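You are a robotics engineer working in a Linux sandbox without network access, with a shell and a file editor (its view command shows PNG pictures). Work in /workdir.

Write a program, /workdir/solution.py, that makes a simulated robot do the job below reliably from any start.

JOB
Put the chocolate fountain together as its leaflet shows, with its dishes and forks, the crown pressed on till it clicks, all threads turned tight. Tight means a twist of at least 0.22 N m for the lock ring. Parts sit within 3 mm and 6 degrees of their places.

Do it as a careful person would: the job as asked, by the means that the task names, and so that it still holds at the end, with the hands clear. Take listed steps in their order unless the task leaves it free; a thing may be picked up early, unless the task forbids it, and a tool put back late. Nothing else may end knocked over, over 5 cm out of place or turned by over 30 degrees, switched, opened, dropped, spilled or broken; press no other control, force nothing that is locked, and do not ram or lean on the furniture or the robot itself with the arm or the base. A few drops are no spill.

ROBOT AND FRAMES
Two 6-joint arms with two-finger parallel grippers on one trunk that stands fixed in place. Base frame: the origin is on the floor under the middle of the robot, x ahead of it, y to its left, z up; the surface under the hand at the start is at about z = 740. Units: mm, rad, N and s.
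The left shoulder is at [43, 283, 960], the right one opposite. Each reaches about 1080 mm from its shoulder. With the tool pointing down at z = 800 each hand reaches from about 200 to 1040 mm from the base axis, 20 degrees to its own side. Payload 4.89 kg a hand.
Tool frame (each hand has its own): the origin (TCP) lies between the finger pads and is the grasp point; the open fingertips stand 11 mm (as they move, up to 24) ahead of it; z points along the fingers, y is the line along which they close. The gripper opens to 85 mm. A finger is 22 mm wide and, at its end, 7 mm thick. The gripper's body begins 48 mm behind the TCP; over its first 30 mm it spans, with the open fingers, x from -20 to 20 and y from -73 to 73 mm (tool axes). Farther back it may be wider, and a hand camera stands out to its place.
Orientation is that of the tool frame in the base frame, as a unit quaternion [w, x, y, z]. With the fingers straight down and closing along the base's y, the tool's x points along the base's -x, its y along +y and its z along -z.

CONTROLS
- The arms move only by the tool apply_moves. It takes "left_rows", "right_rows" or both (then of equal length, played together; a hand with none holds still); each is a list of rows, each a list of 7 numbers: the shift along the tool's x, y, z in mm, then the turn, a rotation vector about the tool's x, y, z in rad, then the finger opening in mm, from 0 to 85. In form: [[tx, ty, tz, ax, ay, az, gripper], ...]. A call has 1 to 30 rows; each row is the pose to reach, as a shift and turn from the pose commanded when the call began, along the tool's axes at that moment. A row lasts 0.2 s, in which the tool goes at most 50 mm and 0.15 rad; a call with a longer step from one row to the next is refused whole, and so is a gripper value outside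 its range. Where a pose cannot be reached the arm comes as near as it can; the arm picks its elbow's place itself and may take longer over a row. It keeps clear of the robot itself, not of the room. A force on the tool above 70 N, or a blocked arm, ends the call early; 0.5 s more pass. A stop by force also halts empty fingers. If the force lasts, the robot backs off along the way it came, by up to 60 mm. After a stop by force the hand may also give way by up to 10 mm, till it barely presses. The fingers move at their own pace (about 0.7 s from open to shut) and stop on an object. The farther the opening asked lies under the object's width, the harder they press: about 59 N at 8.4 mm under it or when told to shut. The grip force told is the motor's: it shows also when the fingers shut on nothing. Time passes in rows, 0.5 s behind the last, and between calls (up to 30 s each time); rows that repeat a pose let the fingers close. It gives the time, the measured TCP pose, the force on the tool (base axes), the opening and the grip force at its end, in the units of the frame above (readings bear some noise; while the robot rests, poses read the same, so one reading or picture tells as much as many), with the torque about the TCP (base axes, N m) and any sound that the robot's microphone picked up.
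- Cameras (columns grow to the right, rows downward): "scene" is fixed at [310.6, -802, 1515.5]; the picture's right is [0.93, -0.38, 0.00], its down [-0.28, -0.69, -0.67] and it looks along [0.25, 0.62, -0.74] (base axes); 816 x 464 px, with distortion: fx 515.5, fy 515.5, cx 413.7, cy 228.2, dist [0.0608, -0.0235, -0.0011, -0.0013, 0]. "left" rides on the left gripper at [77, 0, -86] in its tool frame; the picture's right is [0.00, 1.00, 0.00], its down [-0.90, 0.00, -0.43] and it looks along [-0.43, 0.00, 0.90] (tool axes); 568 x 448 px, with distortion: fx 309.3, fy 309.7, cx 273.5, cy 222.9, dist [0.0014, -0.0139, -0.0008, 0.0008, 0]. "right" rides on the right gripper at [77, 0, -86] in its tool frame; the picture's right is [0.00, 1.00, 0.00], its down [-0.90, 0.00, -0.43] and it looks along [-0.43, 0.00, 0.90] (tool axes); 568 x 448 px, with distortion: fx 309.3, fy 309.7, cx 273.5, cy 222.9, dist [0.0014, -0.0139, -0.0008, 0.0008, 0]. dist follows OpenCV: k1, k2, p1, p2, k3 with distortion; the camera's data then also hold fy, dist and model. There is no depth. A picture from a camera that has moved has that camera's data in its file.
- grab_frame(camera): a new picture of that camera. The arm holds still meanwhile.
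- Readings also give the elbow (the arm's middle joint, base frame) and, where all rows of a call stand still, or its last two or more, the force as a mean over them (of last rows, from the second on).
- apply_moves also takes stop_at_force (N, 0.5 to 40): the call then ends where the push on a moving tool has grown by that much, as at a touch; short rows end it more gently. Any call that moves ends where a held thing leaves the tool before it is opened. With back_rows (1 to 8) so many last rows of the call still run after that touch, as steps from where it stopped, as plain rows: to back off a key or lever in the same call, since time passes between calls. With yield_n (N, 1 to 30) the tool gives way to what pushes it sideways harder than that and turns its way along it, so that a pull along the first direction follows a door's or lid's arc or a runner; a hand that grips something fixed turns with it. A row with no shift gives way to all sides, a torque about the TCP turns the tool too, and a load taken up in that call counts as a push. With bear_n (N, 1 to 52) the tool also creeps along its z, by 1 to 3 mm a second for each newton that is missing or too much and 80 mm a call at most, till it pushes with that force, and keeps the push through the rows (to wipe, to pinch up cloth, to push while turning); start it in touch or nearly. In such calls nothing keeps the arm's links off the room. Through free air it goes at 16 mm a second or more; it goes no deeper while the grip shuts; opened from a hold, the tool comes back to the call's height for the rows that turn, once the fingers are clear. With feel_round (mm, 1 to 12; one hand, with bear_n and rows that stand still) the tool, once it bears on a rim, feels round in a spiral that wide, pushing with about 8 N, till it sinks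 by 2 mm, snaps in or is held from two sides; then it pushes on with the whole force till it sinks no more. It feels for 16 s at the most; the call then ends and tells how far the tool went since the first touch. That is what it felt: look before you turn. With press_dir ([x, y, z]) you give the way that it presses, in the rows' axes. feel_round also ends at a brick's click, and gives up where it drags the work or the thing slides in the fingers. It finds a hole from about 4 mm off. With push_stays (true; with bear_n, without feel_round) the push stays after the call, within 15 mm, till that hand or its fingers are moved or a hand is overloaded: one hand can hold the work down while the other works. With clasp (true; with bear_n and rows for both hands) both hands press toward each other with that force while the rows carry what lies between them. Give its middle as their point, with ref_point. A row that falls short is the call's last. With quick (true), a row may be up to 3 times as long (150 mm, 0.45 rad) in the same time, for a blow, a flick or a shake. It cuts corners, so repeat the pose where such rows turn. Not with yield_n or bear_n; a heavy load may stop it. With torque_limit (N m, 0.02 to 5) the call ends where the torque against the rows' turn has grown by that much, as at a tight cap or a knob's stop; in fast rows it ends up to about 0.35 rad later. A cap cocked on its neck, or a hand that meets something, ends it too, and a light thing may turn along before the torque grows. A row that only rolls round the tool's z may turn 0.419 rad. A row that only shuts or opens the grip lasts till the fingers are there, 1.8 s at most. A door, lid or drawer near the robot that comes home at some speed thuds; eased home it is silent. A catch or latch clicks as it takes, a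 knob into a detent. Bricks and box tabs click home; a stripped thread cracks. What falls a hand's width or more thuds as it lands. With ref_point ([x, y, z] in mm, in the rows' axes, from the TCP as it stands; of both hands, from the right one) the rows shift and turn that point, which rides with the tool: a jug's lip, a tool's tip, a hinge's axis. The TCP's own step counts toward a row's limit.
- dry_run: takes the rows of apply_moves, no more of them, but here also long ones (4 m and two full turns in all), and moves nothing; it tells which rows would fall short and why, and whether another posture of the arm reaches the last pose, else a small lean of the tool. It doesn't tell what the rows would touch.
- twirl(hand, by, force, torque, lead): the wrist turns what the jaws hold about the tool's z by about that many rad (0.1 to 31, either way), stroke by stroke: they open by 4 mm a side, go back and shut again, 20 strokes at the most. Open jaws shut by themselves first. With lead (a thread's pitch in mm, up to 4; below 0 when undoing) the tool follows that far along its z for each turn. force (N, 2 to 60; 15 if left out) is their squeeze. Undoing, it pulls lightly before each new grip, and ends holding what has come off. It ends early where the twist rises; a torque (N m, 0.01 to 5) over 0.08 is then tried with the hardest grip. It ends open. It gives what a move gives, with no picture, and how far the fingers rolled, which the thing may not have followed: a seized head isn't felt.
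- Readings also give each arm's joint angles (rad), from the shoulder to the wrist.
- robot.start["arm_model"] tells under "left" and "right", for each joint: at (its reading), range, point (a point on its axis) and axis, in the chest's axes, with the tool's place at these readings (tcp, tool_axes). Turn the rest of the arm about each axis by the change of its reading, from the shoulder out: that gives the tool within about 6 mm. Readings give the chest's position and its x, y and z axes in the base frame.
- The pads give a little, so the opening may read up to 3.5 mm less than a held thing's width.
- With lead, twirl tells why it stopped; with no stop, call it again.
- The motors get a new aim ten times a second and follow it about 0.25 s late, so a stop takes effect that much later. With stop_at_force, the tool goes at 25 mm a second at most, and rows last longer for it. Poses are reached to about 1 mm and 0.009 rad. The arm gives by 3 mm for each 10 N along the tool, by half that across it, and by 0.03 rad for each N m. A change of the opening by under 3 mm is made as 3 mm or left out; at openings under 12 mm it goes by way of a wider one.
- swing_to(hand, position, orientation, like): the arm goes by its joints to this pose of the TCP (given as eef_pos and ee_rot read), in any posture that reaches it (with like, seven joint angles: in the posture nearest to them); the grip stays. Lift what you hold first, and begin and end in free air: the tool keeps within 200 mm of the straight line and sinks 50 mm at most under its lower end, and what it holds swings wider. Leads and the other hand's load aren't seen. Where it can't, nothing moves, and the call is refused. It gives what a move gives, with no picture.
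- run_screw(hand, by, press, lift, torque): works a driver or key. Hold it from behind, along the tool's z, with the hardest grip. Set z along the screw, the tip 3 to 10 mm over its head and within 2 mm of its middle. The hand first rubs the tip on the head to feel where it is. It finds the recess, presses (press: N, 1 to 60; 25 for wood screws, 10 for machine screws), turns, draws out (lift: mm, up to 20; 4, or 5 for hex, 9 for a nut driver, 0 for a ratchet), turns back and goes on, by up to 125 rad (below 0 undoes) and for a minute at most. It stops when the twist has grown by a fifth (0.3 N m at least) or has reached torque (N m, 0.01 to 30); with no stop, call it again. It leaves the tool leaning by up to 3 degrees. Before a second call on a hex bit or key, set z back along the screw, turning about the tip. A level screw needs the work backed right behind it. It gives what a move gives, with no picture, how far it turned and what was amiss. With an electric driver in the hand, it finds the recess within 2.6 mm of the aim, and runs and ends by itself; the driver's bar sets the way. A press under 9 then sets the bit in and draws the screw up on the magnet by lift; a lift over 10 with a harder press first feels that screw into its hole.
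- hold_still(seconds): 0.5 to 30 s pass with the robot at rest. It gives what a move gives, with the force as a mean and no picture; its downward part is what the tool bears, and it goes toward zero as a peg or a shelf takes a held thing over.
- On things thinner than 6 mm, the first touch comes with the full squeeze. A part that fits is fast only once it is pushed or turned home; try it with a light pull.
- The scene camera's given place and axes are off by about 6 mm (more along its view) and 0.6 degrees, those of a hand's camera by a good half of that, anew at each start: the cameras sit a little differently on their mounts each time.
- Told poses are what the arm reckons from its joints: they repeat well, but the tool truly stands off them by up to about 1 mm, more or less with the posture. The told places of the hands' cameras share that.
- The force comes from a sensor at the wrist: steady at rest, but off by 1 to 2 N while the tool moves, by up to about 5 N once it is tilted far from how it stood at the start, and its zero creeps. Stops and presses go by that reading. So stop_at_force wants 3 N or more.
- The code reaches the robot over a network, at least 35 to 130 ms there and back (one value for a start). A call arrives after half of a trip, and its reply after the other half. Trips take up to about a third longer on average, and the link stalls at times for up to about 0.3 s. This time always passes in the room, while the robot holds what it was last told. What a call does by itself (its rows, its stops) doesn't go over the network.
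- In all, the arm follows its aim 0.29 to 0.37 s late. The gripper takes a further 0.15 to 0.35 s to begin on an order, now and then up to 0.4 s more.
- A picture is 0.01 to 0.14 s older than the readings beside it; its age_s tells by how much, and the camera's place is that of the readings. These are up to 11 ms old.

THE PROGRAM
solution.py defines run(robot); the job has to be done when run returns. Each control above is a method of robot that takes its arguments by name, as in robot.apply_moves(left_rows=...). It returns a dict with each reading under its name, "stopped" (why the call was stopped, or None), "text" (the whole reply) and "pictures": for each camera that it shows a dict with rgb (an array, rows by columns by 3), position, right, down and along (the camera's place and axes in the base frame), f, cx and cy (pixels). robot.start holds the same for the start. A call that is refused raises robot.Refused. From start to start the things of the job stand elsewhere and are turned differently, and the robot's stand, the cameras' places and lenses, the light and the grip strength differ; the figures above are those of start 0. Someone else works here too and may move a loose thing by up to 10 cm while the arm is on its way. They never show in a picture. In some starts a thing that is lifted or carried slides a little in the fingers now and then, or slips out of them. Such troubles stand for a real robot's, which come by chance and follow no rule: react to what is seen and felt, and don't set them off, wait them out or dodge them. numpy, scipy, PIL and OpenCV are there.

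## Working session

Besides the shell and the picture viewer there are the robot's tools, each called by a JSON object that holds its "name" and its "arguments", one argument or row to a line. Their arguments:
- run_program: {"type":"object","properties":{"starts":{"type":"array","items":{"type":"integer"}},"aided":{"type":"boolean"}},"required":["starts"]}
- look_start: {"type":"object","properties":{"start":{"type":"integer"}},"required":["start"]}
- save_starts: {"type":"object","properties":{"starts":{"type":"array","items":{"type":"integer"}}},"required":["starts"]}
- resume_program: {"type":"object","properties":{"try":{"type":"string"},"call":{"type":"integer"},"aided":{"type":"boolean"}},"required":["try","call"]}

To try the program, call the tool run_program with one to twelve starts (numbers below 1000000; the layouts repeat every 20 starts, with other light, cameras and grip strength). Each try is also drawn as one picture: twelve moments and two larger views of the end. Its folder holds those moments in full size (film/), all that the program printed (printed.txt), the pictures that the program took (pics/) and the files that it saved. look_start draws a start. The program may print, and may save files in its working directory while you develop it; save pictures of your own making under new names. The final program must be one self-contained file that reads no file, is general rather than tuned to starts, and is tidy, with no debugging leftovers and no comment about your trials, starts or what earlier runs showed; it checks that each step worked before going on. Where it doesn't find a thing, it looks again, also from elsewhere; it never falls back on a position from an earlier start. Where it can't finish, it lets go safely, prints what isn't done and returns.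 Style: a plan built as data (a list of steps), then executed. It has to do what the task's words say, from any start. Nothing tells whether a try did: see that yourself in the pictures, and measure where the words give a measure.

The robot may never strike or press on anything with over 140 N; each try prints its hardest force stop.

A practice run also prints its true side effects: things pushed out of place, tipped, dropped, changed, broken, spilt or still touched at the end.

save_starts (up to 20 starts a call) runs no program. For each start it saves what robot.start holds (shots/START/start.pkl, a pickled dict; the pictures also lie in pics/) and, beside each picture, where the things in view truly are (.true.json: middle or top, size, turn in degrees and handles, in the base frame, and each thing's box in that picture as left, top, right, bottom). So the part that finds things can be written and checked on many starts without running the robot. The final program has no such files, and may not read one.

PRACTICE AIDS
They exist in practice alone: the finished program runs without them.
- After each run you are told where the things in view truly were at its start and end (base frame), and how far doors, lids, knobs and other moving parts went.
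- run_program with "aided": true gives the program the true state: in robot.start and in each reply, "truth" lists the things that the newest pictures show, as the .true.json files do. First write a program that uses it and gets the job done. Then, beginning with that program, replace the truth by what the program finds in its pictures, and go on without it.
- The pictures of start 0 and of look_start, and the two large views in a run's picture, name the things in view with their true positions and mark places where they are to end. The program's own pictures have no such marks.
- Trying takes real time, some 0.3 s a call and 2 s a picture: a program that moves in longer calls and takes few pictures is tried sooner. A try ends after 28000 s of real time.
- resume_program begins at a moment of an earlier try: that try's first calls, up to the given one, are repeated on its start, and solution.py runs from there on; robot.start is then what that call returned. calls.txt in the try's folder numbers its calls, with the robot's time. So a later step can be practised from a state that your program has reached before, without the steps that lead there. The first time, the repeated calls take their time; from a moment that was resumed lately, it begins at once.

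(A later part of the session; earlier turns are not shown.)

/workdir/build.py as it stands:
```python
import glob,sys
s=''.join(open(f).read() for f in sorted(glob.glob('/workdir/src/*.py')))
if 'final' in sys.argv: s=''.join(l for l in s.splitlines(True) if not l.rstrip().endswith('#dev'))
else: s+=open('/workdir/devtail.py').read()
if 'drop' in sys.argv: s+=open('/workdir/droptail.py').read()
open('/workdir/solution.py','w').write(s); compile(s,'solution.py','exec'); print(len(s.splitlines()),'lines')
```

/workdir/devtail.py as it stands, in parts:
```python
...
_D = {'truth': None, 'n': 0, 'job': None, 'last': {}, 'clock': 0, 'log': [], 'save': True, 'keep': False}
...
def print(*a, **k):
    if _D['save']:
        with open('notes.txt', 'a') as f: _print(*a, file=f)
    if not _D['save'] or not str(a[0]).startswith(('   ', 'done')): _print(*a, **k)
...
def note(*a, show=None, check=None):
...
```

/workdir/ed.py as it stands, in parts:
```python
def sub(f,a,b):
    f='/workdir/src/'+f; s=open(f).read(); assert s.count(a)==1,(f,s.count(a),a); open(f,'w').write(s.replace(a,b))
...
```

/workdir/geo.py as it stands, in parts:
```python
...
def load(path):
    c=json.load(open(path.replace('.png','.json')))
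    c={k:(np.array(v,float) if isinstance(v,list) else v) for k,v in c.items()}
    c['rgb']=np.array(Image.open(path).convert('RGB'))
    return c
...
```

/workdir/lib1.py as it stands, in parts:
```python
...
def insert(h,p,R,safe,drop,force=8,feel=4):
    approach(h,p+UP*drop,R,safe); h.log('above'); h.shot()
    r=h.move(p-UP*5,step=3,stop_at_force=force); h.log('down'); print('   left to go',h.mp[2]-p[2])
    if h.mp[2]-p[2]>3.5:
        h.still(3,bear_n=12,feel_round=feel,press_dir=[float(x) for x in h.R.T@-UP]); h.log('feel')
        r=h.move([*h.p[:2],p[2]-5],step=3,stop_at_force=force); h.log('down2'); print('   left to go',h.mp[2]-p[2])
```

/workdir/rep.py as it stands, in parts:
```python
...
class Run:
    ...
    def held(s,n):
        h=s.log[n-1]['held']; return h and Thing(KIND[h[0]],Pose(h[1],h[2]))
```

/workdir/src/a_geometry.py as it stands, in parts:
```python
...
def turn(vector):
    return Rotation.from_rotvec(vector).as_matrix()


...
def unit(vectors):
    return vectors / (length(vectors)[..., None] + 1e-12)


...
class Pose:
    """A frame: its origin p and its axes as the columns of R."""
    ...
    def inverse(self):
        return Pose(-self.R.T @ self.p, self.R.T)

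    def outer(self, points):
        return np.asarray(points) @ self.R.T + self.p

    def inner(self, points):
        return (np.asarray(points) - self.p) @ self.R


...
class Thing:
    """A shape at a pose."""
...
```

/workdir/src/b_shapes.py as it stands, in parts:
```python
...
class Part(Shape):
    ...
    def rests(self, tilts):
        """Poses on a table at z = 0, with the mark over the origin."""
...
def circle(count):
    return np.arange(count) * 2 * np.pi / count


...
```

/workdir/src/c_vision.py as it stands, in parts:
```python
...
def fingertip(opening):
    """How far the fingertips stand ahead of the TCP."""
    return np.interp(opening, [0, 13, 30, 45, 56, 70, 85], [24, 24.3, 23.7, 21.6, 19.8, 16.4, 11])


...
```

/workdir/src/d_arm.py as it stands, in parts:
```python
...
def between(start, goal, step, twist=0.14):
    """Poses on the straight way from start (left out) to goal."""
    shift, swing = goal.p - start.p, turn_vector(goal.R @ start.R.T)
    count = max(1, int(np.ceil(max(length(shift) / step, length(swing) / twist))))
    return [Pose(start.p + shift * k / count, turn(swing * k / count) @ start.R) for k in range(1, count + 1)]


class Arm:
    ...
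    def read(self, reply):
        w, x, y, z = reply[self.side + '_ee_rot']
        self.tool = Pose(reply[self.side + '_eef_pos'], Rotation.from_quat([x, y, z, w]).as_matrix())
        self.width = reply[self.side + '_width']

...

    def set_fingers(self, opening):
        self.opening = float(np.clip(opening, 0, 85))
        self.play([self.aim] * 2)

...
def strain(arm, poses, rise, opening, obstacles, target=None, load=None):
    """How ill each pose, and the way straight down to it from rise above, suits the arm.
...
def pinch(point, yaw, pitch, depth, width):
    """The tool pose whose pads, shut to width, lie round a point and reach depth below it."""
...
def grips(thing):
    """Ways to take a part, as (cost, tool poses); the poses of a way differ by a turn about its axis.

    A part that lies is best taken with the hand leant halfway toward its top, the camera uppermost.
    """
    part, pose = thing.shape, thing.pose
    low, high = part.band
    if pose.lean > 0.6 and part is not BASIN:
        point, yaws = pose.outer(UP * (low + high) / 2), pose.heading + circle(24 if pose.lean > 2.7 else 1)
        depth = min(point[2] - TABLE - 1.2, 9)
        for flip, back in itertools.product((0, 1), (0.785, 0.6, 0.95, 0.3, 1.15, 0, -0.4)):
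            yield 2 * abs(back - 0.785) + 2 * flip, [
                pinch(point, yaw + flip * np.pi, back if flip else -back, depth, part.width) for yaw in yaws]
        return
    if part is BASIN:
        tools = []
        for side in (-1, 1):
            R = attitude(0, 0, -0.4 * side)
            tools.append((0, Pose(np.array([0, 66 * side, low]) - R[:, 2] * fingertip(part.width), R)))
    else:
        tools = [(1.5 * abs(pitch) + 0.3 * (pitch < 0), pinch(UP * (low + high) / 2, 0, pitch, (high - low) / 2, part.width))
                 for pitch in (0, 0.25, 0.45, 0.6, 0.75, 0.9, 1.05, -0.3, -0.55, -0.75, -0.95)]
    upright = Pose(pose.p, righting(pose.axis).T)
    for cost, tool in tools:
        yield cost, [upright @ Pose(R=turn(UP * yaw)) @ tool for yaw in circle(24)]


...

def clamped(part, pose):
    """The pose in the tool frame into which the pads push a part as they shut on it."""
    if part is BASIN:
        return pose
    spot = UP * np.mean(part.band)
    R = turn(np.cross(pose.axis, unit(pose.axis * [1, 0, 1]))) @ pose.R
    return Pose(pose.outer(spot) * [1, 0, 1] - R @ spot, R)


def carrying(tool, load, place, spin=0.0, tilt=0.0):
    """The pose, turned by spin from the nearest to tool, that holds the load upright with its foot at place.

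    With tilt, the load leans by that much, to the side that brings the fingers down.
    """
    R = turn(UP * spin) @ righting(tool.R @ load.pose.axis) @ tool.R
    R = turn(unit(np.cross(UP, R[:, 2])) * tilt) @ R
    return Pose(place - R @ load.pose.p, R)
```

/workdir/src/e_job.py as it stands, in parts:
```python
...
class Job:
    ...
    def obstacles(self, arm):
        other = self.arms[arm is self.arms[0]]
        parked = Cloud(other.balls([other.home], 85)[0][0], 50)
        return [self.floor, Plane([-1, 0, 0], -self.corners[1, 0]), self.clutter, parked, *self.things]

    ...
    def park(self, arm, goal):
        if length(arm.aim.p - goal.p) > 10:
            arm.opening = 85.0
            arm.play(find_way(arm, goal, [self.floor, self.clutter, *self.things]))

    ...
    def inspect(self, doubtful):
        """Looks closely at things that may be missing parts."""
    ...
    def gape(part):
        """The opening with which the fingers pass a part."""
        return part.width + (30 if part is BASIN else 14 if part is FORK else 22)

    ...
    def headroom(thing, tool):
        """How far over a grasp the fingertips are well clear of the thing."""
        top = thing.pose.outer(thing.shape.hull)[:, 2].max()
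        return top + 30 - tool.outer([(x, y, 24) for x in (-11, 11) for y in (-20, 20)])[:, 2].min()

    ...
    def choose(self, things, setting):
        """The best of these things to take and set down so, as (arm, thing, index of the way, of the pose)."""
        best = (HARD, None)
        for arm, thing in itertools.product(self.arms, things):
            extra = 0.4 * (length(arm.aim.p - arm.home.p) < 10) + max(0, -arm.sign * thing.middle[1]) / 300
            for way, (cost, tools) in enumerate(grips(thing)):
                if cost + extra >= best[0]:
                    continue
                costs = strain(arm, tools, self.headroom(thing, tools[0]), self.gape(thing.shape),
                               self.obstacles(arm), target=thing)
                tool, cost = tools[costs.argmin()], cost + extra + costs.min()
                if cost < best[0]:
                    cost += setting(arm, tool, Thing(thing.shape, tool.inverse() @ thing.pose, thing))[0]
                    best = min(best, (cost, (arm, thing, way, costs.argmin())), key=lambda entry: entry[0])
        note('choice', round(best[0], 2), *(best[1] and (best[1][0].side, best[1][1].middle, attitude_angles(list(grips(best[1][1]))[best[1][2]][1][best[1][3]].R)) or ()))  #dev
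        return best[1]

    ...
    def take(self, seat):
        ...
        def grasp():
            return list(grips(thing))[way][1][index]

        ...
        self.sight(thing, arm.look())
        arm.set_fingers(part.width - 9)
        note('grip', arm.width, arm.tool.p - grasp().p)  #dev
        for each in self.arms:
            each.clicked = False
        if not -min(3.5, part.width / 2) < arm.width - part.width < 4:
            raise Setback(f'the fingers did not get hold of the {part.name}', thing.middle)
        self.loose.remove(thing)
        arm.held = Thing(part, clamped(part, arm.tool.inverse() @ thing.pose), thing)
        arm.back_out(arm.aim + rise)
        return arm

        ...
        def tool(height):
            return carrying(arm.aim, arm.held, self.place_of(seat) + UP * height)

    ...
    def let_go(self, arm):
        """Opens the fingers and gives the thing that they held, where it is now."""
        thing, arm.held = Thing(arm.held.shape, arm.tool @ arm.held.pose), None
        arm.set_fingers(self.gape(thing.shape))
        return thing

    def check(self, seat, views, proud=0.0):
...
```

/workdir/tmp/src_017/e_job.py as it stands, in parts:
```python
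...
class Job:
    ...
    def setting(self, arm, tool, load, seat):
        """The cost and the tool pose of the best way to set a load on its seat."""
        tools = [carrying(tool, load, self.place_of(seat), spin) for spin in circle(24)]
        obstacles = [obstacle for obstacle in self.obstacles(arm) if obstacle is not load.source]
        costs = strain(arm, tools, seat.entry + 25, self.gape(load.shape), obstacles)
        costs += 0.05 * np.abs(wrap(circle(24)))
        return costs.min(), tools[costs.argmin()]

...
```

{"name": "resume_program", "arguments": {
  "try": "020_start310",
  "call": 153,
  "aided": true
}}

```text
start 310: the program ran to its end; ended at 421 s after 18 calls; force stops 0; side effects: none; picture: runs/021_start310/film.png
truly, at the start (base frame, mm): fountain base middle [566.0, -103.0, 794.0], turned -89.0 degrees; dip dish middle [348.0, -206.0, 757.0], turned 18.0 degrees; dip dish middle [603.0, -481.0, 757.0], turned 175.0 degrees; steel basin middle [548.0, 113.0, 756.0], turned -87.0 degrees; plastic auger middle [671.0, 47.0, 797.0], turned -91.0 degrees; steel tower middle [724.0, -111.0, 806.0], turned -103.0 degrees; large tier middle [811.0, 108.0, 757.0], turned -21.0 degrees; medium tier middle [706.0, -317.0, 756.0], turned -81.0 degrees; small tier middle [708.0, -472.0, 755.0], turned -94.0 degrees; dipping fork middle [398.0, -343.0, 746.0], turned 165.0 degrees; dipping fork middle [504.0, -389.0, 746.0], turned 169.0 degrees; dipping fork middle [565.0, -365.0, 746.0], turned 179.0 degrees; dipping fork middle [612.0, -308.0, 746.0], turned -166.0 degrees; lock ring middle [498.0, -567.0, 747.0], turned 166.0 degrees; fountain crown middle [689.0, -608.0, 752.0], turned -41.0 degrees; short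 red candle middle [546.0, 266.0, 771.0], turned -90.0 degrees
truly, at the end (base frame, mm): fountain base middle [566.0, -104.0, 794.0], turned -89.0 degrees; dip dish middle [500.0, -189.0, 773.0], turned 48.0 degrees; dip dish middle [496.0, -22.0, 773.0], turned 160.0 degrees; steel basin middle [566.0, -103.0, 818.0], turned -83.0 degrees; plastic auger middle [566.0, -103.0, 891.0], turned -91.0 degrees; steel tower middle [739.0, 41.0, 761.0], turned -173.0 degrees; large tier middle [813.0, 113.0, 757.0], turned -21.0 degrees; medium tier middle [706.0, -317.0, 756.0], turned -81.0 degrees; small tier middle [708.0, -472.0, 755.0], turned -94.0 degrees; dipping fork middle [398.0, -343.0, 746.0], turned 165.0 degrees; dipping fork middle [516.0, -385.0, 746.0], turned -177.0 degrees; dipping fork middle [580.0, -367.0, 746.0], turned 164.0 degrees; dipping fork middle [612.0, -308.0, 746.0], turned -166.0 degrees; lock ring middle [566.0, -104.0, 812.0], turned 144.0 degrees; fountain crown middle [689.0, -608.0, 752.0], turned -41.0 degrees; short red candle middle [546.0, 266.0, 771.0], turned -90.0 degrees
[740.9, 72.3, 784.3] 29.6 27.4 [-0.1, 0.4, -1.9] [-0.02, -0.02, -0.02] None [([731.0, 14.0, 772.0], 94)]
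[740.9, 72.3, 796.0] 29.6 27.3 [-0.1, -0.3, -1.6] [0.08, -0.01, -0.04] None [([730.0, 14.0, 784.0], 94)]
[740.8, 72.2, 808.3] 29.6 0.3 [-0.5, 0.3, -0.8] [-0.12, -0.04, 0.02] None [([739.0, 41.0, 761.0], 93)]
[740.9, 72.2, 811.5] 20.4 0.0 [-0.4, 0.2, -0.8] [-0.07, -0.02, 0.0] stopped in row 1 (left hand): the held thing left the tool; the commanded pose is now the measured one [([739.0, 41.0, 761.0], 95)]
[741.0, 72.3, 823.2] 20.4 0.1 [0.5, 0.0, -0.9] [-0.06, 0.07, -0.08] None [([739.0, 41.0, 761.0], 95)]
[740.8, 72.4, 835.4] 20.4 0.1 [0.0, -0.3, -0.5] [-0.02, 0.01, -0.05] None [([739.0, 41.0, 761.0], 95)]
[740.6, 72.1, 847.3] 20.4 0.0 [0.3, -0.4, -0.8] [-0.02, 0.05, -0.08] None [([739.0, 41.0, 761.0], 95)]
[740.8, 72.2, 859.5] 20.4 0.0 [0.1, -0.3, -1.0] [-0.03, 0.04, -0.08] None [([739.0, 41.0, 761.0], 95)]
[740.8, 72.2, 871.7] 20.4 0.1 [-0.5, 0.1, -0.6] [-0.07, -0.04, -0.01] None [([739.0, 41.0, 761.0], 95)]
```

```bash
cd /workdir && cp -r src tmp/src_020 && cat > tmp/e1.py <<'EOF'
import sys; sys.path.insert(0,'/workdir')
from ed import *
D,E='d_arm.py','e_job.py'
import ed, inspect
print(inspect.getsource(ed))
EOF
python3 tmp/e1.py; grep -n "gape\|\.width" src/*.py
```

```text
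def sub(f,a,b):
    f='/workdir/src/'+f; s=open(f).read(); assert s.count(a)==1,(f,s.count(a),a); open(f,'w').write(s.replace(a,b))
def between(f,a,z,b):
    "replace from a up to (not including) z"
    f='/workdir/src/'+f; s=open(f).read(); assert s.count(a)==1,(f,s.count(a),a); i=s.index(a); j=s.index(z,i+1) if z else len(s); open(f,'w').write(s[:i]+b+s[j:])

src/a_geometry.py:209:        self.width, self.depth = width, depth
src/a_geometry.py:221:        return np.max([z * self.rise[0] - x * self.rise[2], np.abs(y) - self.width / 2,
src/b_shapes.py:12:        self.name, self.count, self.width, self.band, self.tilts = name, count, width, band, tilts
src/d_arm.py:61:        self.width = reply[self.side + '_width']
src/d_arm.py:93:        return self.held and self.width < self.held.shape.width - min(4, self.held.shape.width / 2)
src/d_arm.py:118:        view = View(reply['pictures'][self.side], self.width, self.mount)
src/d_arm.py:232:        centres, radii, _, spare, roll = arm.balls(poses, arm.width, arm.held)
src/d_arm.py:238:    least_spare = min(0, arm.balls([start, goal], arm.width)[3].min() - 1)
src/d_arm.py:286:                pinch(point, yaw + flip * np.pi, back if flip else -back, depth, part.width) for yaw in yaws]
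src/d_arm.py:292:            tools.append((0, Pose(np.array([0, 66 * side, low]) - R[:, 2] * fingertip(part.width), R)))
src/d_arm.py:294:        tools = [(1.5 * abs(pitch) + 0.3 * (pitch < 0), pinch(UP * (low + high) / 2, 0, pitch, (high - low) / 2, part.width))
src/e_job.py:290:    def gape(part):
src/e_job.py:292:        return part.width + (30 if part is BASIN else 14 if part is FORK else 22)
src/e_job.py:303:        costs = costs + strain(arm, tools, rise, self.gape(load.shape), obstacles)
src/e_job.py:334:                costs = strain(arm, tools, self.headroom(thing, tools[0]), self.gape(thing.shape),
src/e_job.py:388:        arm.opening = self.gape(part)
src/e_job.py:399:        arm.set_fingers(part.width - 9)
src/e_job.py:400:        note('grip', arm.width, arm.tool.p - grasp().p)  #dev
src/e_job.py:403:        if not -min(3.5, part.width / 2) < arm.width - part.width < 4:
src/e_job.py:442:        arm.set_fingers(self.gape(thing.shape))
src/e_job.py:506:        goal = Pose(self.place_of(seat) + height + UP * (4 + fingertip(RING.width)), arm.aim.R)
src/e_job.py:570:                    arm.set_fingers(max(arm.opening, arm.width + 12))
```

```bash
cd /workdir && cat > tmp/e2.py <<'EOF'
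import sys; sys.path.insert(0,'/workdir')
from ed import *
D,E='d_arm.py','e_job.py'
sub(D,"""        return self.held and self.width < self.held.shape.width - min(4, self.held.shape.width / 2)
""","""        return self.held and self.width < self.opening + (5 if self.opening else 1.6)
""")
between(D,"    if pose.lean > 0.6 and part is not BASIN:","    if part is BASIN:\n        tools = []",'''    if pose.lean > 0.6 and part is not BASIN:
        holds = [(0, part.height / 3)] if pose.lean > 2.7 else [(0, (low + high) / 2), (2, part.height / 2)]
        yaws = pose.heading + circle(24 if pose.lean > 2.7 else 1)
        for (cost, height), flip, back in itertools.product(holds, (0, 1), (0.785, 0.6, 0.95, 0.3, 1.15, 0, -0.4)):
            point = pose.outer(UP * height)
            depth = min(point[2] - TABLE - 1.2, 9)
            yield cost + 2 * abs(back - 0.785) + 2 * flip, [
                pinch(point, yaw + flip * np.pi, back if flip else -back, depth, part.width) for yaw in yaws]
        return
''')
between(D,"def clamped(part, pose):","def carrying(",'''def clamped(thing, tool):
    """The thing as a load in the tool frame, where the pads push it as they shut on it."""
    pose = tool.inverse() @ thing.pose
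    if thing.shape is not BASIN:
        spot = UP * pose.inner([0, 0, 12])[2]
        R = turn(np.cross(pose.axis, unit(pose.axis * [1, 0, 1]))) @ pose.R
        pose = Pose(pose.outer(spot) * [1, 0, 1] - R @ spot, R)
    return Thing(thing.shape, pose, thing)


def span(load):
    """How wide a load is between the pads."""
    part = load.shape
    x, y, z = load.pose.outer(part.hull).T
    covered = (np.abs(x) < 11) & (np.abs(z - fingertip(part.width) + 19) < 19)
    return 2 * np.abs(y[covered]).max() if part is not BASIN and covered.any() else part.width


''')
sub(E,'''    def gape(part):
        """The opening with which the fingers pass a part."""
        return part.width + (30 if part is BASIN else 14 if part is FORK else 22)
''','''    def gape(load):
        """The opening with which the fingers pass a load."""
        return span(load) + (30 if load.shape is BASIN else 14 if load.shape is FORK else 22)
''')
sub(E,"self.gape(load.shape), obstacles)","self.gape(load), obstacles)")
sub(E,'''                costs = strain(arm, tools, self.headroom(thing, tools[0]), self.gape(thing.shape),
                               self.obstacles(arm), target=thing)
''','''                rise, opening = self.headroom(thing, tools[0]), self.gape(clamped(thing, tools[0]))
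                costs = strain(arm, tools, rise, opening, self.obstacles(arm), target=thing)
''')
sub(E,"cost += setting(arm, tool, Thing(thing.shape, tool.inverse() @ thing.pose, thing))[0]","cost += setting(arm, tool, clamped(thing, tool))[0]")
sub(E,'''        arm.opening = self.gape(part)
''','''        arm.opening = self.gape(clamped(thing, grasp()))
''')
sub(E,'''        arm.set_fingers(part.width - 9)
        note('grip', arm.width, arm.tool.p - grasp().p)  #dev
''','''        width = span(clamped(thing, arm.tool))
        arm.set_fingers(width - 9)
        note('grip', arm.width, round(width, 1), arm.tool.p - grasp().p)  #dev
''')
sub(E,"if not -min(3.5, part.width / 2) < arm.width - part.width < 4:","if not -min(3.5, width / 2) < arm.width - width < 4:")
sub(E,"arm.held = Thing(part, clamped(part, arm.tool.inverse() @ thing.pose), thing)","arm.held = clamped(thing, arm.tool)")
sub(E,'''        thing, arm.held = Thing(arm.held.shape, arm.tool @ arm.held.pose), None
        arm.set_fingers(self.gape(thing.shape))
        return thing
''','''        load, arm.held = arm.held, None
        thing = Thing(load.shape, arm.tool @ load.pose)
        arm.set_fingers(max(self.gape(load), arm.width + 12))
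        return thing
''')
EOF
python3 tmp/e2.py && python3 build.py && cat > tmp/t30.py <<'EOF'
import sys; sys.path.insert(0,'/workdir')
import solution as S, numpy as np
S._D['save']=False
for part in S.PARTS:
    for tilt in part.tilts:
        rest=next(iter(part.rests([tilt])))
        t=S.Thing(part,rest+[500,0,740])
        print(part.name, round(tilt,2), part.width, [ (round(min(S.span(S.clamped(t,x)) for x in tools),1), round(max(S.span(S.clamped(t,x)) for x in tools),1))[::1 if len(tools)>1 else 2] for c,tools in S.grips(t)])
EOF
cd tmp && ../py t30.py
```

```text
1840 lines
dish 0 56 [(55.9, 56.0), (55.9, 56.0), (55.9, 56.0), (55.9, 56.0), (55.9, 56.0), (55.9, 56.0), (55.9, 56.0), (55.9, 56.0), (55.9, 56.0), (55.9, 56.0), (55.9, 56.0)]
dish 1.57 56 [(55.9,), (55.9,), (55.9,), (55.9,), (55.9,), (55.9,), (55.9,), (55.9,), (55.9,), (55.9,), (55.9,), (55.9,), (55.9,), (55.9,), (55.7,), (55.7,), (55.7,), (55.7,), (55.8,), (55.7,), (55.7,), (55.7,), (55.7,), (55.7,), (55.7,), (55.8,), (55.7,), (55.7,)]
dish 3.14 56 [(55.4, 55.4), (55.3, 55.4), (55.3, 55.4), (55.3, 55.3), (55.3, 55.3), (55.4, 55.4), (55.3, 55.3), (55.4, 55.4), (55.3, 55.4), (55.3, 55.4), (55.3, 55.3), (55.3, 55.3), (55.4, 55.4), (55.3, 55.3)]
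basin 0 3.2 [(3.2, 3.2), (3.2, 3.2)]
lock ring 0 51 [(51.2, 51.3), (51.1, 51.2), (51.1, 51.2), (51.2, 51.3), (51.2, 51.3), (51.2, 51.3), (51.2, 51.2), (51.1, 51.2), (51.2, 51.2), (51.2, 51.3), (51.2, 51.3)]
auger 0 21.6 [(22.0, 22.0), (22.0, 22.0), (22.0, 22.0), (22.0, 22.0), (22.0, 22.0), (22.0, 22.0), (21.9, 22.0), (22.0, 22.0), (22.0, 22.0), (22.0, 22.0), (22.0, 22.0)]
auger 1.57 21.6 [(22.0,), (22.0,), (22.0,), (22.0,), (22.0,), (22.0,), (22.0,), (22.0,), (22.0,), (22.0,), (22.0,), (22.0,), (22.0,), (22.0,), (22.0,), (22.0,), (22.0,), (22.0,), (22.0,), (22.0,), (22.0,), (22.0,), (22.0,), (22.0,), (22.0,), (22.0,), (22.0,), (22.0,)]
tower 0 29.6 [(29.7, 29.8), (29.7, 29.8), (29.7, 29.8), (29.7, 29.8), (29.7, 29.8), (29.7, 29.8), (29.7, 29.7), (29.7, 29.8), (29.7, 29.8), (29.7, 29.8), (29.7, 29.8)]
tower 1.66 29.6 [(29.7,), (29.7,), (29.7,), (29.7,), (29.7,), (29.7,), (29.7,), (29.7,), (29.7,), (29.7,), (29.7,), (29.7,), (29.7,), (29.7,), (39.6,), (39.6,), (39.6,), (39.6,), (39.6,), (39.6,), (39.6,), (39.6,), (39.6,), (39.6,), (39.6,), (39.6,), (39.6,), (39.6,)]
large tier 0 47.4 [(47.3, 47.4), (47.3, 47.4), (47.3, 47.4), (47.3, 47.4), (47.3, 47.4), (47.3, 47.4), (47.3, 47.4), (47.3, 47.4), (47.3, 47.4), (47.3, 47.4), (47.3, 47.4)]
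medium tier 0 42.2 [(42.1, 42.2), (42.1, 42.2), (42.1, 42.2), (42.1, 42.2), (42.1, 42.2), (42.1, 42.2), (42.1, 42.2), (42.1, 42.2), (42.1, 42.2), (42.1, 42.2), (42.1, 42.2)]
small tier 0 37.6 [(37.6, 37.6), (37.6, 37.6), (37.6, 37.6), (37.6, 37.6), (37.6, 37.6), (37.6, 37.6), (37.6, 37.6), (37.6, 37.6), (37.6, 37.6), (37.6, 37.6), (37.6, 37.6)]
crown 0 47.6 [(47.3, 47.4), (47.3, 47.4), (47.3, 47.4), (47.3, 47.4), (47.3, 47.4), (47.3, 47.4), (47.3, 47.4), (47.3, 47.4), (47.3, 47.4), (47.3, 47.4), (47.3, 47.4)]
crown 1.39 47.6 [(47.3,), (47.3,), (47.3,), (47.3,), (47.3,), (47.3,), (47.3,), (47.3,), (47.3,), (47.3,), (47.3,), (47.3,), (47.3,), (47.3,), (47.3,), (47.3,), (47.3,), (47.3,), (47.3,), (45.9,), (45.9,), (47.3,), (47.3,), (47.3,), (47.3,), (47.3,), (45.9,), (45.9,)]
crown 3.14 47.6 [(39.0, 39.0), (39.0, 39.0), (39.0, 39.0), (39.0, 39.0), (39.0, 39.0), (39.0, 39.0), (39.0, 39.0), (39.0, 39.0), (39.0, 39.0), (39.0, 39.0), (39.0, 39.0), (39.0, 39.0), (39.0, 39.0), (39.0, 39.0)]
fork 1.57 12.4 [(12.6,), (12.6,), (12.6,), (12.6,), (12.6,), (12.6,), (12.6,), (12.6,), (12.6,), (12.6,), (12.6,), (12.6,), (12.6,), (12.6,), (12.6,), (12.6,), (12.6,), (12.6,), (12.6,), (12.6,), (12.6,), (12.6,), (12.6,), (12.6,), (12.6,), (12.6,), (12.6,), (12.6,)]
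```

```bash
cd /workdir && grep -h -A0 "grip 2[0-2]\.\|grip 1[6-9]\." runs/01[78]*/notes.txt runs/020*/notes.txt | awk '{print $2}' | sort -n | uniq -c | head -5; cat > tmp/e3.py <<'EOF'
import sys; sys.path.insert(0,'/workdir')
from ed import *
D,E='d_arm.py','e_job.py'
sub(D,'''    def set_fingers(self, opening):
''','''    def spread(self):
        """Has the fingers open wide during the next move, unless they hold something."""
        self.opening = self.opening if self.held else 85.0

    def set_fingers(self, opening):
''')
s=open('/workdir/src/e_job.py').read()
print(s.count('arm.opening = 85.0'))
open('/workdir/src/e_job.py','w').write(s.replace('arm.opening = 85.0','arm.spread()'))
EOF
python3 tmp/e3.py
sed -i "s/^_CHANCE = .*/_CHANCE = {'dish': 0.0, 'basin': 0.0, 'lock ring': 0.0, 'auger': 1, 'tower': 1, 'large tier': 0.0, 'medium tier': 0.0, 'small tier': 0.0, 'crown': 1, 'fork': 0.0}/; s/^_SHARE = .*/_SHARE = 0.12/" droptail.py && python3 build.py drop
```

```text
     30 
      1 20.8
      2 20.9
      5 21.1
     12 21.2
3
1879 lines
```

{"name": "run_program", "arguments": {
  "starts": [310,312,313,314,317,304],
  "aided": true
}}

```text
start 310: the program ran to its end; ended at 1038 s after 296 calls; force stops 0; side effects: none; picture: runs/022_start310/film.png
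truly, at the start (base frame, mm): fountain base middle [566.0, -103.0, 794.0], turned -89.0 degrees; dip dish middle [348.0, -206.0, 757.0], turned 18.0 degrees; dip dish middle [603.0, -481.0, 757.0], turned 175.0 degrees; steel basin middle [548.0, 113.0, 756.0], turned -87.0 degrees; plastic auger middle [671.0, 47.0, 797.0], turned -91.0 degrees; steel tower middle [724.0, -111.0, 806.0], turned -103.0 degrees; large tier middle [811.0, 108.0, 757.0], turned -21.0 degrees; medium tier middle [706.0, -317.0, 756.0], turned -81.0 degrees; small tier middle [708.0, -472.0, 755.0], turned -94.0 degrees; dipping fork middle [398.0, -343.0, 746.0], turned 165.0 degrees; dipping fork middle [504.0, -389.0, 746.0], turned 169.0 degrees; dipping fork middle [565.0, -365.0, 746.0], turned 179.0 degrees; dipping fork middle [612.0, -308.0, 746.0], turned -166.0 degrees; lock ring middle [498.0, -567.0, 747.0], turned 166.0 degrees; fountain crown middle [689.0, -608.0, 752.0], turned -41.0 degrees; short red candle middle [546.0, 266.0, 771.0], turned -90.0 degrees
truly, at the end (base frame, mm): fountain base middle [566.0, -104.0, 794.0], turned -89.0 degrees; dip dish middle [500.0, -188.0, 773.0], turned 48.0 degrees; dip dish middle [496.0, -22.0, 773.0], turned 159.0 degrees; steel basin middle [566.0, -103.0, 818.0], turned -85.0 degrees; plastic auger middle [567.0, -104.0, 891.0], turned -94.0 degrees; steel tower middle [802.0, -130.0, 804.0], turned -96.0 degrees; large tier middle [811.0, 108.0, 757.0], turned -21.0 degrees; medium tier middle [706.0, -317.0, 756.0], turned -81.0 degrees; small tier middle [708.0, -472.0, 755.0], turned -94.0 degrees; dipping fork middle [398.0, -343.0, 746.0], turned 165.0 degrees; dipping fork middle [504.0, -389.0, 746.0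], turned 169.0 degrees; dipping fork middle [565.0, -365.0, 746.0], turned 179.0 degrees; dipping fork middle [612.0, -308.0, 746.0], turned -166.0 degrees; lock ring middle [566.0, -104.0, 812.0], turned 159.0 degrees; fountain crown middle [689.0, -608.0, 752.0], turned -41.0 degrees
  the auger slipped out of the fingers
  the tower slipped out of the fingers
Stopped: the tower is nowhere to be seen. Not done: tower over the auger; large tier onto the tower; medium tier onto the tower; small tier onto the tower; crown onto the tower; crown pressed till it clicks; fork 1 into its holder; fork 2 into its holder; fork 3 into its holder; fork 4 into its holder; all looked over

start 312: the program ran to its end; ended at 403 s after 133 calls; force stops 0; side effects: none; picture: runs/022_start312/film.png
truly, at the start (base frame, mm): fountain base middle [688.0, 32.0, 794.0], turned -80.0 degrees; dip dish middle [634.0, -479.0, 757.0], turned 97.0 degrees; dip dish middle [701.0, -393.0, 757.0], turned 25.0 degrees; steel basin middle [720.0, 272.0, 756.0], turned -89.0 degrees; plastic auger middle [856.0, 191.0, 797.0], turned -87.0 degrees; steel tower middle [844.0, 254.0, 806.0], turned -106.0 degrees; large tier middle [964.0, 271.0, 757.0], turned -21.0 degrees; medium tier middle [812.0, -413.0, 756.0], turned -16.0 degrees; small tier middle [876.0, -8.0, 755.0], turned 78.0 degrees; dipping fork middle [627.0, -250.0, 746.0], turned 172.0 degrees; dipping fork middle [669.0, -244.0, 746.0], turned -179.0 degrees; dipping fork middle [845.0, -141.0, 746.0], turned 175.0 degrees; dipping fork middle [731.0, -232.0, 746.0], turned 165.0 degrees; lock ring middle [557.0, -157.0, 747.0], turned -129.0 degrees; fountain crown middle [972.0, -367.0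, 752.0], turned -158.0 degrees; candle cup middle [628.0, 383.0, 753.0], turned 0.0 degrees
truly, at the end (base frame, mm): fountain base middle [688.0, 32.0, 794.0], turned -80.0 degrees; dip dish middle [636.0, -62.0, 773.0], turned 176.0 degrees; dip dish middle [606.0, 101.0, 773.0], turned 14.0 degrees; steel basin middle [687.0, 32.0, 818.0], turned -90.0 degrees; plastic auger middle [844.0, 198.0, 751.0], turned -36.0 degrees; steel tower middle [844.0, 254.0, 806.0], turned -106.0 degrees; large tier middle [964.0, 271.0, 757.0], turned -21.0 degrees; medium tier middle [812.0, -413.0, 756.0], turned -16.0 degrees; small tier middle [876.0, -8.0, 755.0], turned 78.0 degrees; dipping fork middle [627.0, -250.0, 746.0], turned 172.0 degrees; dipping fork middle [669.0, -244.0, 746.0], turned -179.0 degrees; dipping fork middle [845.0, -141.0, 746.0], turned 175.0 degrees; dipping fork middle [731.0, -232.0, 746.0], turned 165.0 degrees; lock ring middle [688.0, 32.0, 812.0], turned -138.0 degrees; fountain crown middle [972.0, -367.0, 752.0], turned -158.0 degrees
  the dish slipped out of the fingers
  the auger slipped out of the fingers
Stopped: there is no way to take the auger. Not done: auger onto the drive pin; tower over the auger; large tier onto the tower; medium tier onto the tower; small tier onto the tower; crown onto the tower; crown pressed till it clicks; fork 1 into its holder; fork 2 into its holder; fork 3 into its holder; fork 4 into its holder; all looked over

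start 313: the program ran to its end; ended at 918 s after 334 calls; force stops 0; side effects: none; picture: runs/022_start313/film.png
truly, at the start (base frame, mm): fountain base middle [484.0, 77.0, 794.0], turned -16.0 degrees; dip dish middle [740.0, 13.0, 757.0], turned -174.0 degrees; dip dish middle [482.0, -369.0, 757.0], turned -72.0 degrees; steel basin middle [547.0, 313.0, 756.0], turned -89.0 degrees; plastic auger middle [678.0, 272.0, 797.0], turned -66.0 degrees; steel tower middle [671.0, 337.0, 806.0], turned -17.0 degrees; large tier middle [884.0, 292.0, 757.0], turned -7.0 degrees; medium tier middle [718.0, -179.0, 756.0], turned -177.0 degrees; small tier middle [719.0, -424.0, 755.0], turned -100.0 degrees; dipping fork middle [415.0, -153.0, 746.0], turned -173.0 degrees; dipping fork middle [539.0, -197.0, 746.0], turned -180.0 degrees; dipping fork middle [576.0, -161.0, 746.0], turned -173.0 degrees; dipping fork middle [620.0, -169.0, 746.0], turned -174.0 degrees; lock ring middle [616.0, -285.0, 747.0], turned -155.0 degrees; fountain crown middle [767.0, -319.0, 752.0], turned -26.0 degrees; short red candle middle [546.0, 466.0, 771.0], turned -90.0 degrees
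truly, at the end (base frame, mm): fountain base middle [483.0, 77.0, 794.0], turned -16.0 degrees; dip dish middle [544.0, -12.0, 773.0], turned -99.0 degrees; dip dish middle [385.0, 34.0, 773.0], turned -42.0 degrees; steel basin middle [483.0, 77.0, 818.0], turned -89.0 degrees; plastic auger middle [483.0, 77.0, 891.0], turned -64.0 degrees; steel tower middle [483.0, 77.0, 885.0], turned -21.0 degrees; large tier middle [483.0, 77.0, 858.0], turned -7.0 degrees; medium tier middle [483.0, 77.0, 889.0], turned -177.0 degrees; small tier middle [483.0, 77.0, 918.0], turned -100.0 degrees; dipping fork middle [415.0, 180.0, 834.0], turned 50.0 degrees; dipping fork middle [403.0, 140.0, 834.0], turned 44.0 degrees; dipping fork middle [584.0, 87.0, 834.0], turned 126.0 degrees; dipping fork middle [596.0, 128.0, 834.0], turned -55.0 degrees; lock ring middle [483.0, 77.0, 812.0], turned -167.0 degrees; fountain crown middle [483.0, 77.0, 953.0], turned -38.0 degrees
  the auger slipped out of the fingers
  the tower slipped out of the fingers
  the tower has to be set down and taken anew
  the crown slipped out of the fingers

start 314: the program ran to its end; ended at 697 s after 215 calls; force stops 0; side effects: none; picture: runs/022_start314/film.png
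truly, at the start (base frame, mm): fountain base middle [651.0, 13.0, 794.0], turned -98.0 degrees; dip dish middle [804.0, -302.0, 757.0], turned -73.0 degrees; dip dish middle [586.0, -454.0, 757.0], turned -30.0 degrees; steel basin middle [601.0, 248.0, 756.0], turned -89.0 degrees; plastic auger middle [758.0, 231.0, 797.0], turned -52.0 degrees; steel tower middle [839.0, 211.0, 806.0], turned 39.0 degrees; large tier middle [866.0, 318.0, 757.0], turned -90.0 degrees; medium tier middle [402.0, -171.0, 756.0], turned 22.0 degrees; small tier middle [810.0, -186.0, 755.0], turned -16.0 degrees; dipping fork middle [524.0, -207.0, 746.0], turned 154.0 degrees; dipping fork middle [621.0, -215.0, 746.0], turned 167.0 degrees; dipping fork middle [679.0, -221.0, 746.0], turned 178.0 degrees; dipping fork middle [728.0, -217.0, 746.0], turned 169.0 degrees; lock ring middle [773.0, -410.0, 747.0], turned -80.0 degrees; fountain crown middle [908.0, -380.0, 752.0], turned -16.0 degrees; candle cup middle [578.0, 383.0, 753.0], turned 0.0 degrees
truly, at the end (base frame, mm): fountain base middle [651.0, 13.0, 794.0], turned -98.0 degrees; dip dish middle [572.0, -59.0, 773.0], turned -43.0 degrees; dip dish middle [595.0, 105.0, 773.0], turned -60.0 degrees; steel basin middle [651.0, 12.0, 818.0], turned -96.0 degrees; plastic auger middle [651.0, 13.0, 891.0], turned -109.0 degrees; steel tower middle [648.0, 351.0, 760.0], turned -31.0 degrees; large tier middle [870.0, 319.0, 757.0], turned -90.0 degrees; medium tier middle [402.0, -171.0, 756.0], turned 22.0 degrees; small tier middle [810.0, -186.0, 755.0], turned -16.0 degrees; dipping fork middle [524.0, -207.0, 746.0], turned 154.0 degrees; dipping fork middle [621.0, -215.0, 746.0], turned 167.0 degrees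; dipping fork middle [679.0, -221.0, 746.0], turned 178.0 degrees; dipping fork middle [728.0, -217.0, 746.0], turned 169.0 degrees; lock ring middle [651.0, 13.0, 812.0], turned -83.0 degrees; fountain crown middle [908.0, -380.0, 752.0], turned -16.0 degrees
  the basin is not where it was
  the auger slipped out of the fingers
  the tower slipped out of the fingers
Stopped: there is no way to take the tower. Not done: tower over the auger; large tier onto the tower; medium tier onto the tower; small tier onto the tower; crown onto the tower; crown pressed till it clicks; fork 1 into its holder; fork 2 into its holder; fork 3 into its holder; fork 4 into its holder; all looked over

start 317: the program ran to its end; ended at 854 s after 328 calls; force stops 0; side effects: none; picture: runs/022_start317/film.png
truly, at the start (base frame, mm): fountain base middle [457.0, 12.0, 794.0], turned -96.0 degrees; dip dish middle [610.0, -479.0, 757.0], turned 155.0 degrees; dip dish middle [435.0, -376.0, 757.0], turned -105.0 degrees; steel basin middle [603.0, 278.0, 756.0], turned -101.0 degrees; plastic auger middle [655.0, 86.0, 797.0], turned -70.0 degrees; steel tower middle [716.0, -51.0, 806.0], turned 177.0 degrees; large tier middle [848.0, 262.0, 757.0], turned -17.0 degrees; medium tier middle [738.0, -182.0, 756.0], turned -91.0 degrees; small tier middle [690.0, -293.0, 755.0], turned -98.0 degrees; dipping fork middle [391.0, -209.0, 746.0], turned 160.0 degrees; dipping fork middle [462.0, -221.0, 746.0], turned 178.0 degrees; dipping fork middle [498.0, -222.0, 746.0], turned -179.0 degrees; dipping fork middle [577.0, -254.0, 746.0], turned 168.0 degrees; lock ring middle [823.0, -377.0, 747.0], turned 42.0 degrees; fountain crown middle [766.0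, -463.0, 752.0], turned -102.0 degrees; short red candle middle [546.0, 416.0, 771.0], turned -90.0 degrees
truly, at the end (base frame, mm): fountain base middle [457.0, 11.0, 794.0], turned -96.0 degrees; dip dish middle [398.0, 101.0, 773.0], turned 155.0 degrees; dip dish middle [380.0, -65.0, 773.0], turned -60.0 degrees; steel basin middle [456.0, 11.0, 818.0], turned -120.0 degrees; steel tower middle [456.0, 11.0, 885.0], turned -52.0 degrees; large tier middle [456.0, 12.0, 858.0], turned -47.0 degrees; medium tier middle [456.0, 11.0, 889.0], turned -91.0 degrees; small tier middle [457.0, 11.0, 918.0], turned -83.0 degrees; dipping fork middle [484.0, -86.0, 834.0], turned 23.0 degrees; dipping fork middle [526.0, -91.0, 834.0], turned 26.0 degrees; dipping fork middle [504.0, 101.0, 834.0], turned -61.0 degrees; dipping fork middle [546.0, 97.0, 834.0], turned -98.0 degrees; fountain crown middle [456.0, 11.0, 953.0], turned -98.0 degrees
  the auger slipped out of the fingers
  the tower slipped out of the fingers
  the crown slipped out of the fingers
  the fork is not where it was

start 304: the program ran to its end; ended at 639 s after 239 calls; force stops 0; side effects: none; picture: runs/022_start304/film.png
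truly, at the start (base frame, mm): fountain base middle [594.0, 63.0, 794.0], turned -177.0 degrees; dip dish middle [473.0, -414.0, 757.0], turned 176.0 degrees; dip dish middle [759.0, -300.0, 757.0], turned -96.0 degrees; steel basin middle [534.0, 308.0, 756.0], turned -5.0 degrees; plastic auger middle [802.0, 170.0, 797.0], turned -85.0 degrees; steel tower middle [880.0, 262.0, 806.0], turned -176.0 degrees; large tier middle [767.0, 319.0, 757.0], turned -107.0 degrees; medium tier middle [759.0, -188.0, 756.0], turned -76.0 degrees; small tier middle [608.0, -320.0, 755.0], turned -165.0 degrees; dipping fork middle [523.0, -127.0, 746.0], turned 173.0 degrees; dipping fork middle [574.0, -177.0, 746.0], turned 172.0 degrees; dipping fork middle [629.0, -177.0, 746.0], turned 175.0 degrees; dipping fork middle [673.0, -184.0, 746.0], turned -178.0 degrees; lock ring middle [805.0, -376.0, 747.0], turned -1.0 degrees; fountain crown middle [951.0, -291.0, 752.0], turned -168.0 degrees; short red candle middle [596.0, 466.0, 771.0], turned -90.0 degrees
truly, at the end (base frame, mm): fountain base middle [593.0, 63.0, 794.0], turned -177.0 degrees; dip dish middle [508.0, 126.0, 773.0], turned 161.0 degrees; dip dish middle [673.0, 135.0, 773.0], turned -66.0 degrees; steel basin middle [593.0, 63.0, 818.0], turned -8.0 degrees; plastic auger middle [593.0, 63.0, 891.0], turned -104.0 degrees; steel tower middle [593.0, 63.0, 885.0], turned -171.0 degrees; large tier middle [593.0, 63.0, 858.0], turned -137.0 degrees; medium tier middle [594.0, 62.0, 889.0], turned -76.0 degrees; small tier middle [594.0, 63.0, 918.0], turned -165.0 degrees; dipping fork middle [523.0, -127.0, 746.0], turned 173.0 degrees; dipping fork middle [574.0, -177.0, 746.0], turned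 172.0 degrees; dipping fork middle [629.0, -177.0, 746.0], turned 175.0 degrees; dipping fork middle [673.0, -184.0, 746.0], turned -178.0 degrees; lock ring middle [593.0, 63.0, 812.0], turned -12.0 degrees; fountain crown middle [954.0, -297.0, 761.0], turned -129.0 degrees
  the auger slipped out of the fingers
  the tower slipped out of the fingers
  the large tier slipped out of the fingers
  the crown slipped out of the fingers
Stopped: there is no way to take the crown. Not done: crown onto the tower; crown pressed till it clicks; fork 1 into its holder; fork 2 into its holder; fork 3 into its holder; fork 4 into its holder; all looked over
```

```bash
cd /workdir; for s in 310 312 313 314 317 304; do echo == $s; grep -E "DROP|LANDED|^  [a-z]|TRUTH|shove|put down|inspect|found (auger|tower|crown)" runs/022_start$s/notes.txt | cut -c1-170 | head -32; done
```

```text
== 310
    found crown 0.4 [ 689.2 -608.5  752.4] 0.0 | err [ 0.2 -0.5  0.4] tilt 0 0.0
    found tower 0.32 [ 724.4 -111.1  805.8] 0.0 | err [ 0.4 -0.1 -0.2] tilt 0 0.0
    found auger 0.23 [670.9  46.6 797. ] 0.0 | err [-0.1 -0.4 -0. ] tilt 0 0.0
    DROP auger row 0 of 8 at [653.8  21.4 975.3] from [671.3  46.6 797. ] base [ 566.5 -103.8  740. ]
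  the auger slipped out of the fingers
    LANDED auger [([672.0, 47.0, 797.0], 0)] #37
    found auger 0.29 [672.2  47.4 797. ] 0.0 | err [ 0.2  0.4 -0. ] tilt 0 0.0
    DROP tower row 0 of 10 at [ 724.5 -111.3 1030.5] from [ 724.8 -111.   805.8] base [ 566.5 -104.   740. ]
  the tower slipped out of the fingers
    LANDED tower [([802.0, -130.0, 804.0], 43)] #45
    inspect tower [ 570.3 -108.7  952.5] 1.83
    inspect tower [ 745.8 -124.3  760.5] 1.66
    inspect tower [805.   60.8 773.1] 1.7
    inspect tower [ 800.  -114.1  810.3] 0.34
    inspect tower [602.5 541.5 760.5] 1.66
    inspect tower [618.1 550.2 760.5] 1.66
    inspect tower [486.6 282.1 760.5] 1.66
    inspect tower [598.9 528.8 760.5] 1.66
    inspect tower [544.9 306.8 760.5] 1.66
    inspect tower [483.  285.1 760.5] 1.66
    inspect tower [517.1 326.9 811. ] 0.44
    inspect tower [520.9 389.4 806.3] 0.45
    inspect tower [545.5 307.4 760.5] 1.66
    inspect tower [545.4 353.7 760.5] 1.66
    inspect tower [476.4 347.  760.5] 1.66
    inspect tower [482.6 285.1 760.5] 1.66
== 312
    found crown 0.45 [ 972.6 -366.5  752.4] 0.0 | err [0.6 0.5 0.4] tilt 0 0.0
    found auger 0.25 [855.3 191.6 797. ] 0.0 | err [-0.7  0.6 -0. ] tilt 0 0.0
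    found tower 0.23 [843.9 254.2 805.9] 0.0 | err [-0.1  0.2 -0.1] tilt 0 0.0
  the dish slipped out of the fingers
    DROP auger row 1 of 10 at [771.5 112.1 961.9] from [856.  191.5 797. ] base [687.   32.3 740. ]
  the auger slipped out of the fingers
    LANDED auger [([844.0, 198.0, 751.0], 90)] #41
    found auger 0.29 [845.7 198.5 751. ] 1.57 | err [ 1.7  0.5 -0. ] tilt 90 90.0
== 313
    found crown 0.42 [ 766.4 -319.5  752.4] 0.0 | err [-0.6 -0.5  0.4] tilt 0 0.0
    found auger 0.29 [678.1 271.5 797. ] 0.0 | err [ 0.1 -0.5 -0. ] tilt 0 0.0
    found tower 0.27 [670.5 336.6 805.8] 0.0 | err [-0.5 -0.4 -0.2] tilt 0 0.0
    DROP auger row 0 of 11 at [613.  205.9 943.5] from [678.2 271.5 797. ] base [483.1  76.4 740. ]
  the auger slipped out of the fingers
    LANDED auger [([709.0, 260.0, 751.0], 90)] #37
    inspect auger [709.8 260.5 751. ] 1.57
    found auger 0.24 [709.9 261.  751. ] 1.57 | err [ 0.9  1.  -0. ] tilt 90 90.0
    DROP tower row 1 of 14 at [607.8 250.4 997.2] from [670.3 336.8 805.8] base [482.4  77.2 740. ]
  the tower slipped out of the fingers
    LANDED tower [([749.0, 237.0, 761.0], 95)] #50
    found tower 0.29 [748.  237.5 760.5] 1.66 | err [-1.   0.5 -0.5] tilt 95 95.1
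  the tower has to be set down and taken anew
    put down 2.08 [604.7 341.8 772.8] [1.2 0.4 0. ] 1.66
    inspect tower [581.1 304.  760.5] 1.66
    found tower 0.28 [581.3 304.5 760.5] 1.66 | err [-0.7 -0.5 -0.5] tilt 95 95.1
    DROP crown row 0 of 18 at [ 713.3 -244.8  862. ] from [ 766.6 -318.9  752.4] base [482.8  76.6 740. ]
  the crown slipped out of the fingers
    LANDED crown [([746.0, -309.0, 752.0], 0)] #79
    found crown 0.42 [ 746.2 -309.6  752.4] 0.0 | err [ 0.2 -0.6  0.4] tilt 0 0.0
== 314
    found crown 0.43 [ 907.  -379.9  752.4] 0.0 | err [-1.   0.1  0.4] tilt 0 0.0
    found tower 0.32 [838.1 210.  805.8] 0.0 | err [-0.9 -1.  -0.2] tilt 0 0.0
    found auger 0.23 [756.7 230.  797. ] 0.0 | err [-1.3 -1.  -0. ] tilt 0 0.0
    TRUTH elsewhere steel basin [519.0, 233.0, 756.0] 0 believed [600.8 247.9 755.7] pic 26 tool [547.9 194.2 775.5]
  the basin is not where it was
    DROP auger row 1 of 10 at [703.3 121.4 961.6] from [757.3 230.  797. ] base [649.6  12.9 740. ]
  the auger slipped out of the fingers
    LANDED auger [([748.0, 219.0, 751.0], 90)] #41
    found auger 0.29 [747.2 219.3 751. ] 1.57 | err [-0.8  0.3 -0. ] tilt 90 90.0
    DROP tower row 1 of 12 at [ 762.3  131.1 1011.1] from [838.7 210.1 805.8] base [649.6  12.2 740. ]
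  the tower slipped out of the fingers
    LANDED tower [([648.0, 351.0, 760.0], 95)] #50
    inspect tower [625.8 340.4 760.5] 1.66
    inspect tower [568.9 343.3 760.5] 1.66
    inspect tower [656.8 357.9 760.5] 1.66
    inspect tower [ 575.2 -160.7  760.5] 1.66
    inspect tower [636.  458.4 760.5] 1.66
    found tower 0.27 [647.5 350.7 760.5] 1.66 | err [-0.5 -0.3  0.5] tilt 95 95.1
== 317
    found crown 0.4 [ 767.1 -463.6  752.4] 0.0 | err [ 1.1 -0.6  0.4] tilt 0 0.0
    found tower 0.26 [716.6 -50.5 805.8] 0.0 | err [ 0.6  0.5 -0.2] tilt 0 0.0
    found auger 0.23 [655.4  86.3 797. ] 0.0 | err [ 0.4  0.3 -0. ] tilt 0 0.0
    DROP auger row 0 of 9 at [570.2  54.3 953.9] from [655.3  86.2 797. ] base [456.4  11.5 740. ]
  the auger slipped out of the fingers
    LANDED auger [([614.0, 71.0, 797.0], 0)] #38
    found auger 0.34 [614.1  71.6 797. ] 0.0 | err [ 0.1  0.6 -0. ] tilt 0 0.0
    DROP tower row 0 of 12 at [638.7 -31.9 989.8] from [716.1 -50.5 805.8] base [456.4  11.9 740. ]
  the tower slipped out of the fingers
    LANDED tower [([631.0, -159.0, 761.0], 95)] #48
    inspect tower [ 631.4 -158.2  760.5] 1.66
    found tower 0.29 [ 631.3 -158.8  760.5] 1.66 | err [ 0.3  0.2 -0.5] tilt 95 95.1
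    DROP crown row 0 of 20 at [ 715.7 -384.2  857.9] from [ 766.8 -463.   752.4] base [456.6  11.4 740. ]
  the crown slipped out of the fingers
    LANDED crown [([754.0, -449.0, 752.0], 0)] #76
    found crown 0.39 [ 754.  -449.2  752.4] 0.0 | err [-0.  -0.2  0.4] tilt 0 0.0
  the fork is not where it was
== 304
    found crown 0.38 [ 950.6 -292.9  752.4] 0.0 | err [-0.4 -1.9  0.4] tilt 0 0.0
    found tower 0.28 [880.1 260.7 805.8] 0.0 | err [ 0.1 -1.3 -0.2] tilt 0 0.0
    found auger 0.27 [801.7 169.4 797. ] 0.0 | err [-0.3 -0.6 -0. ] tilt 0 0.0
    DROP auger row 0 of 10 at [722.9 129.  947.7] from [801.6 169.6 797. ] base [593.7  62.  740. ]
  the auger slipped out of the fingers
    LANDED auger [([787.0, 160.0, 797.0], 0)] #37
    inspect auger [787.1 159.1 797. ] 0.0
    found auger 0.31 [786.8 159.2 797. ] 0.0 | err [-0.2 -0.8 -0. ] tilt 0 0.0
    DROP tower row 0 of 14 at [808.8 211.3 979.6] from [879.7 261.2 805.8] base [592.8  61.9 740. ]
  the tower slipped out of the fingers
    LANDED tower [([859.0, 244.0, 806.0], 0)] #50
    found tower 0.33 [858.9 243.4 805.8] 0.0 | err [-0.1 -0.6 -0.2] tilt 0 0.0
  the large tier slipped out of the fingers
    DROP crown row 1 of 21 at [ 947.1 -298.1  949.8] from [ 950.2 -292.5  752.4] base [593.8  62.1 740. ]
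  the crown slipped out of the fingers
    LANDED crown [([954.0, -297.0, 761.0], 80)] #74
    found crown 0.44 [ 953.9 -297.9  761.4] 1.39 | err [-0.1 -0.9  0.4] tilt 80 79.6
```

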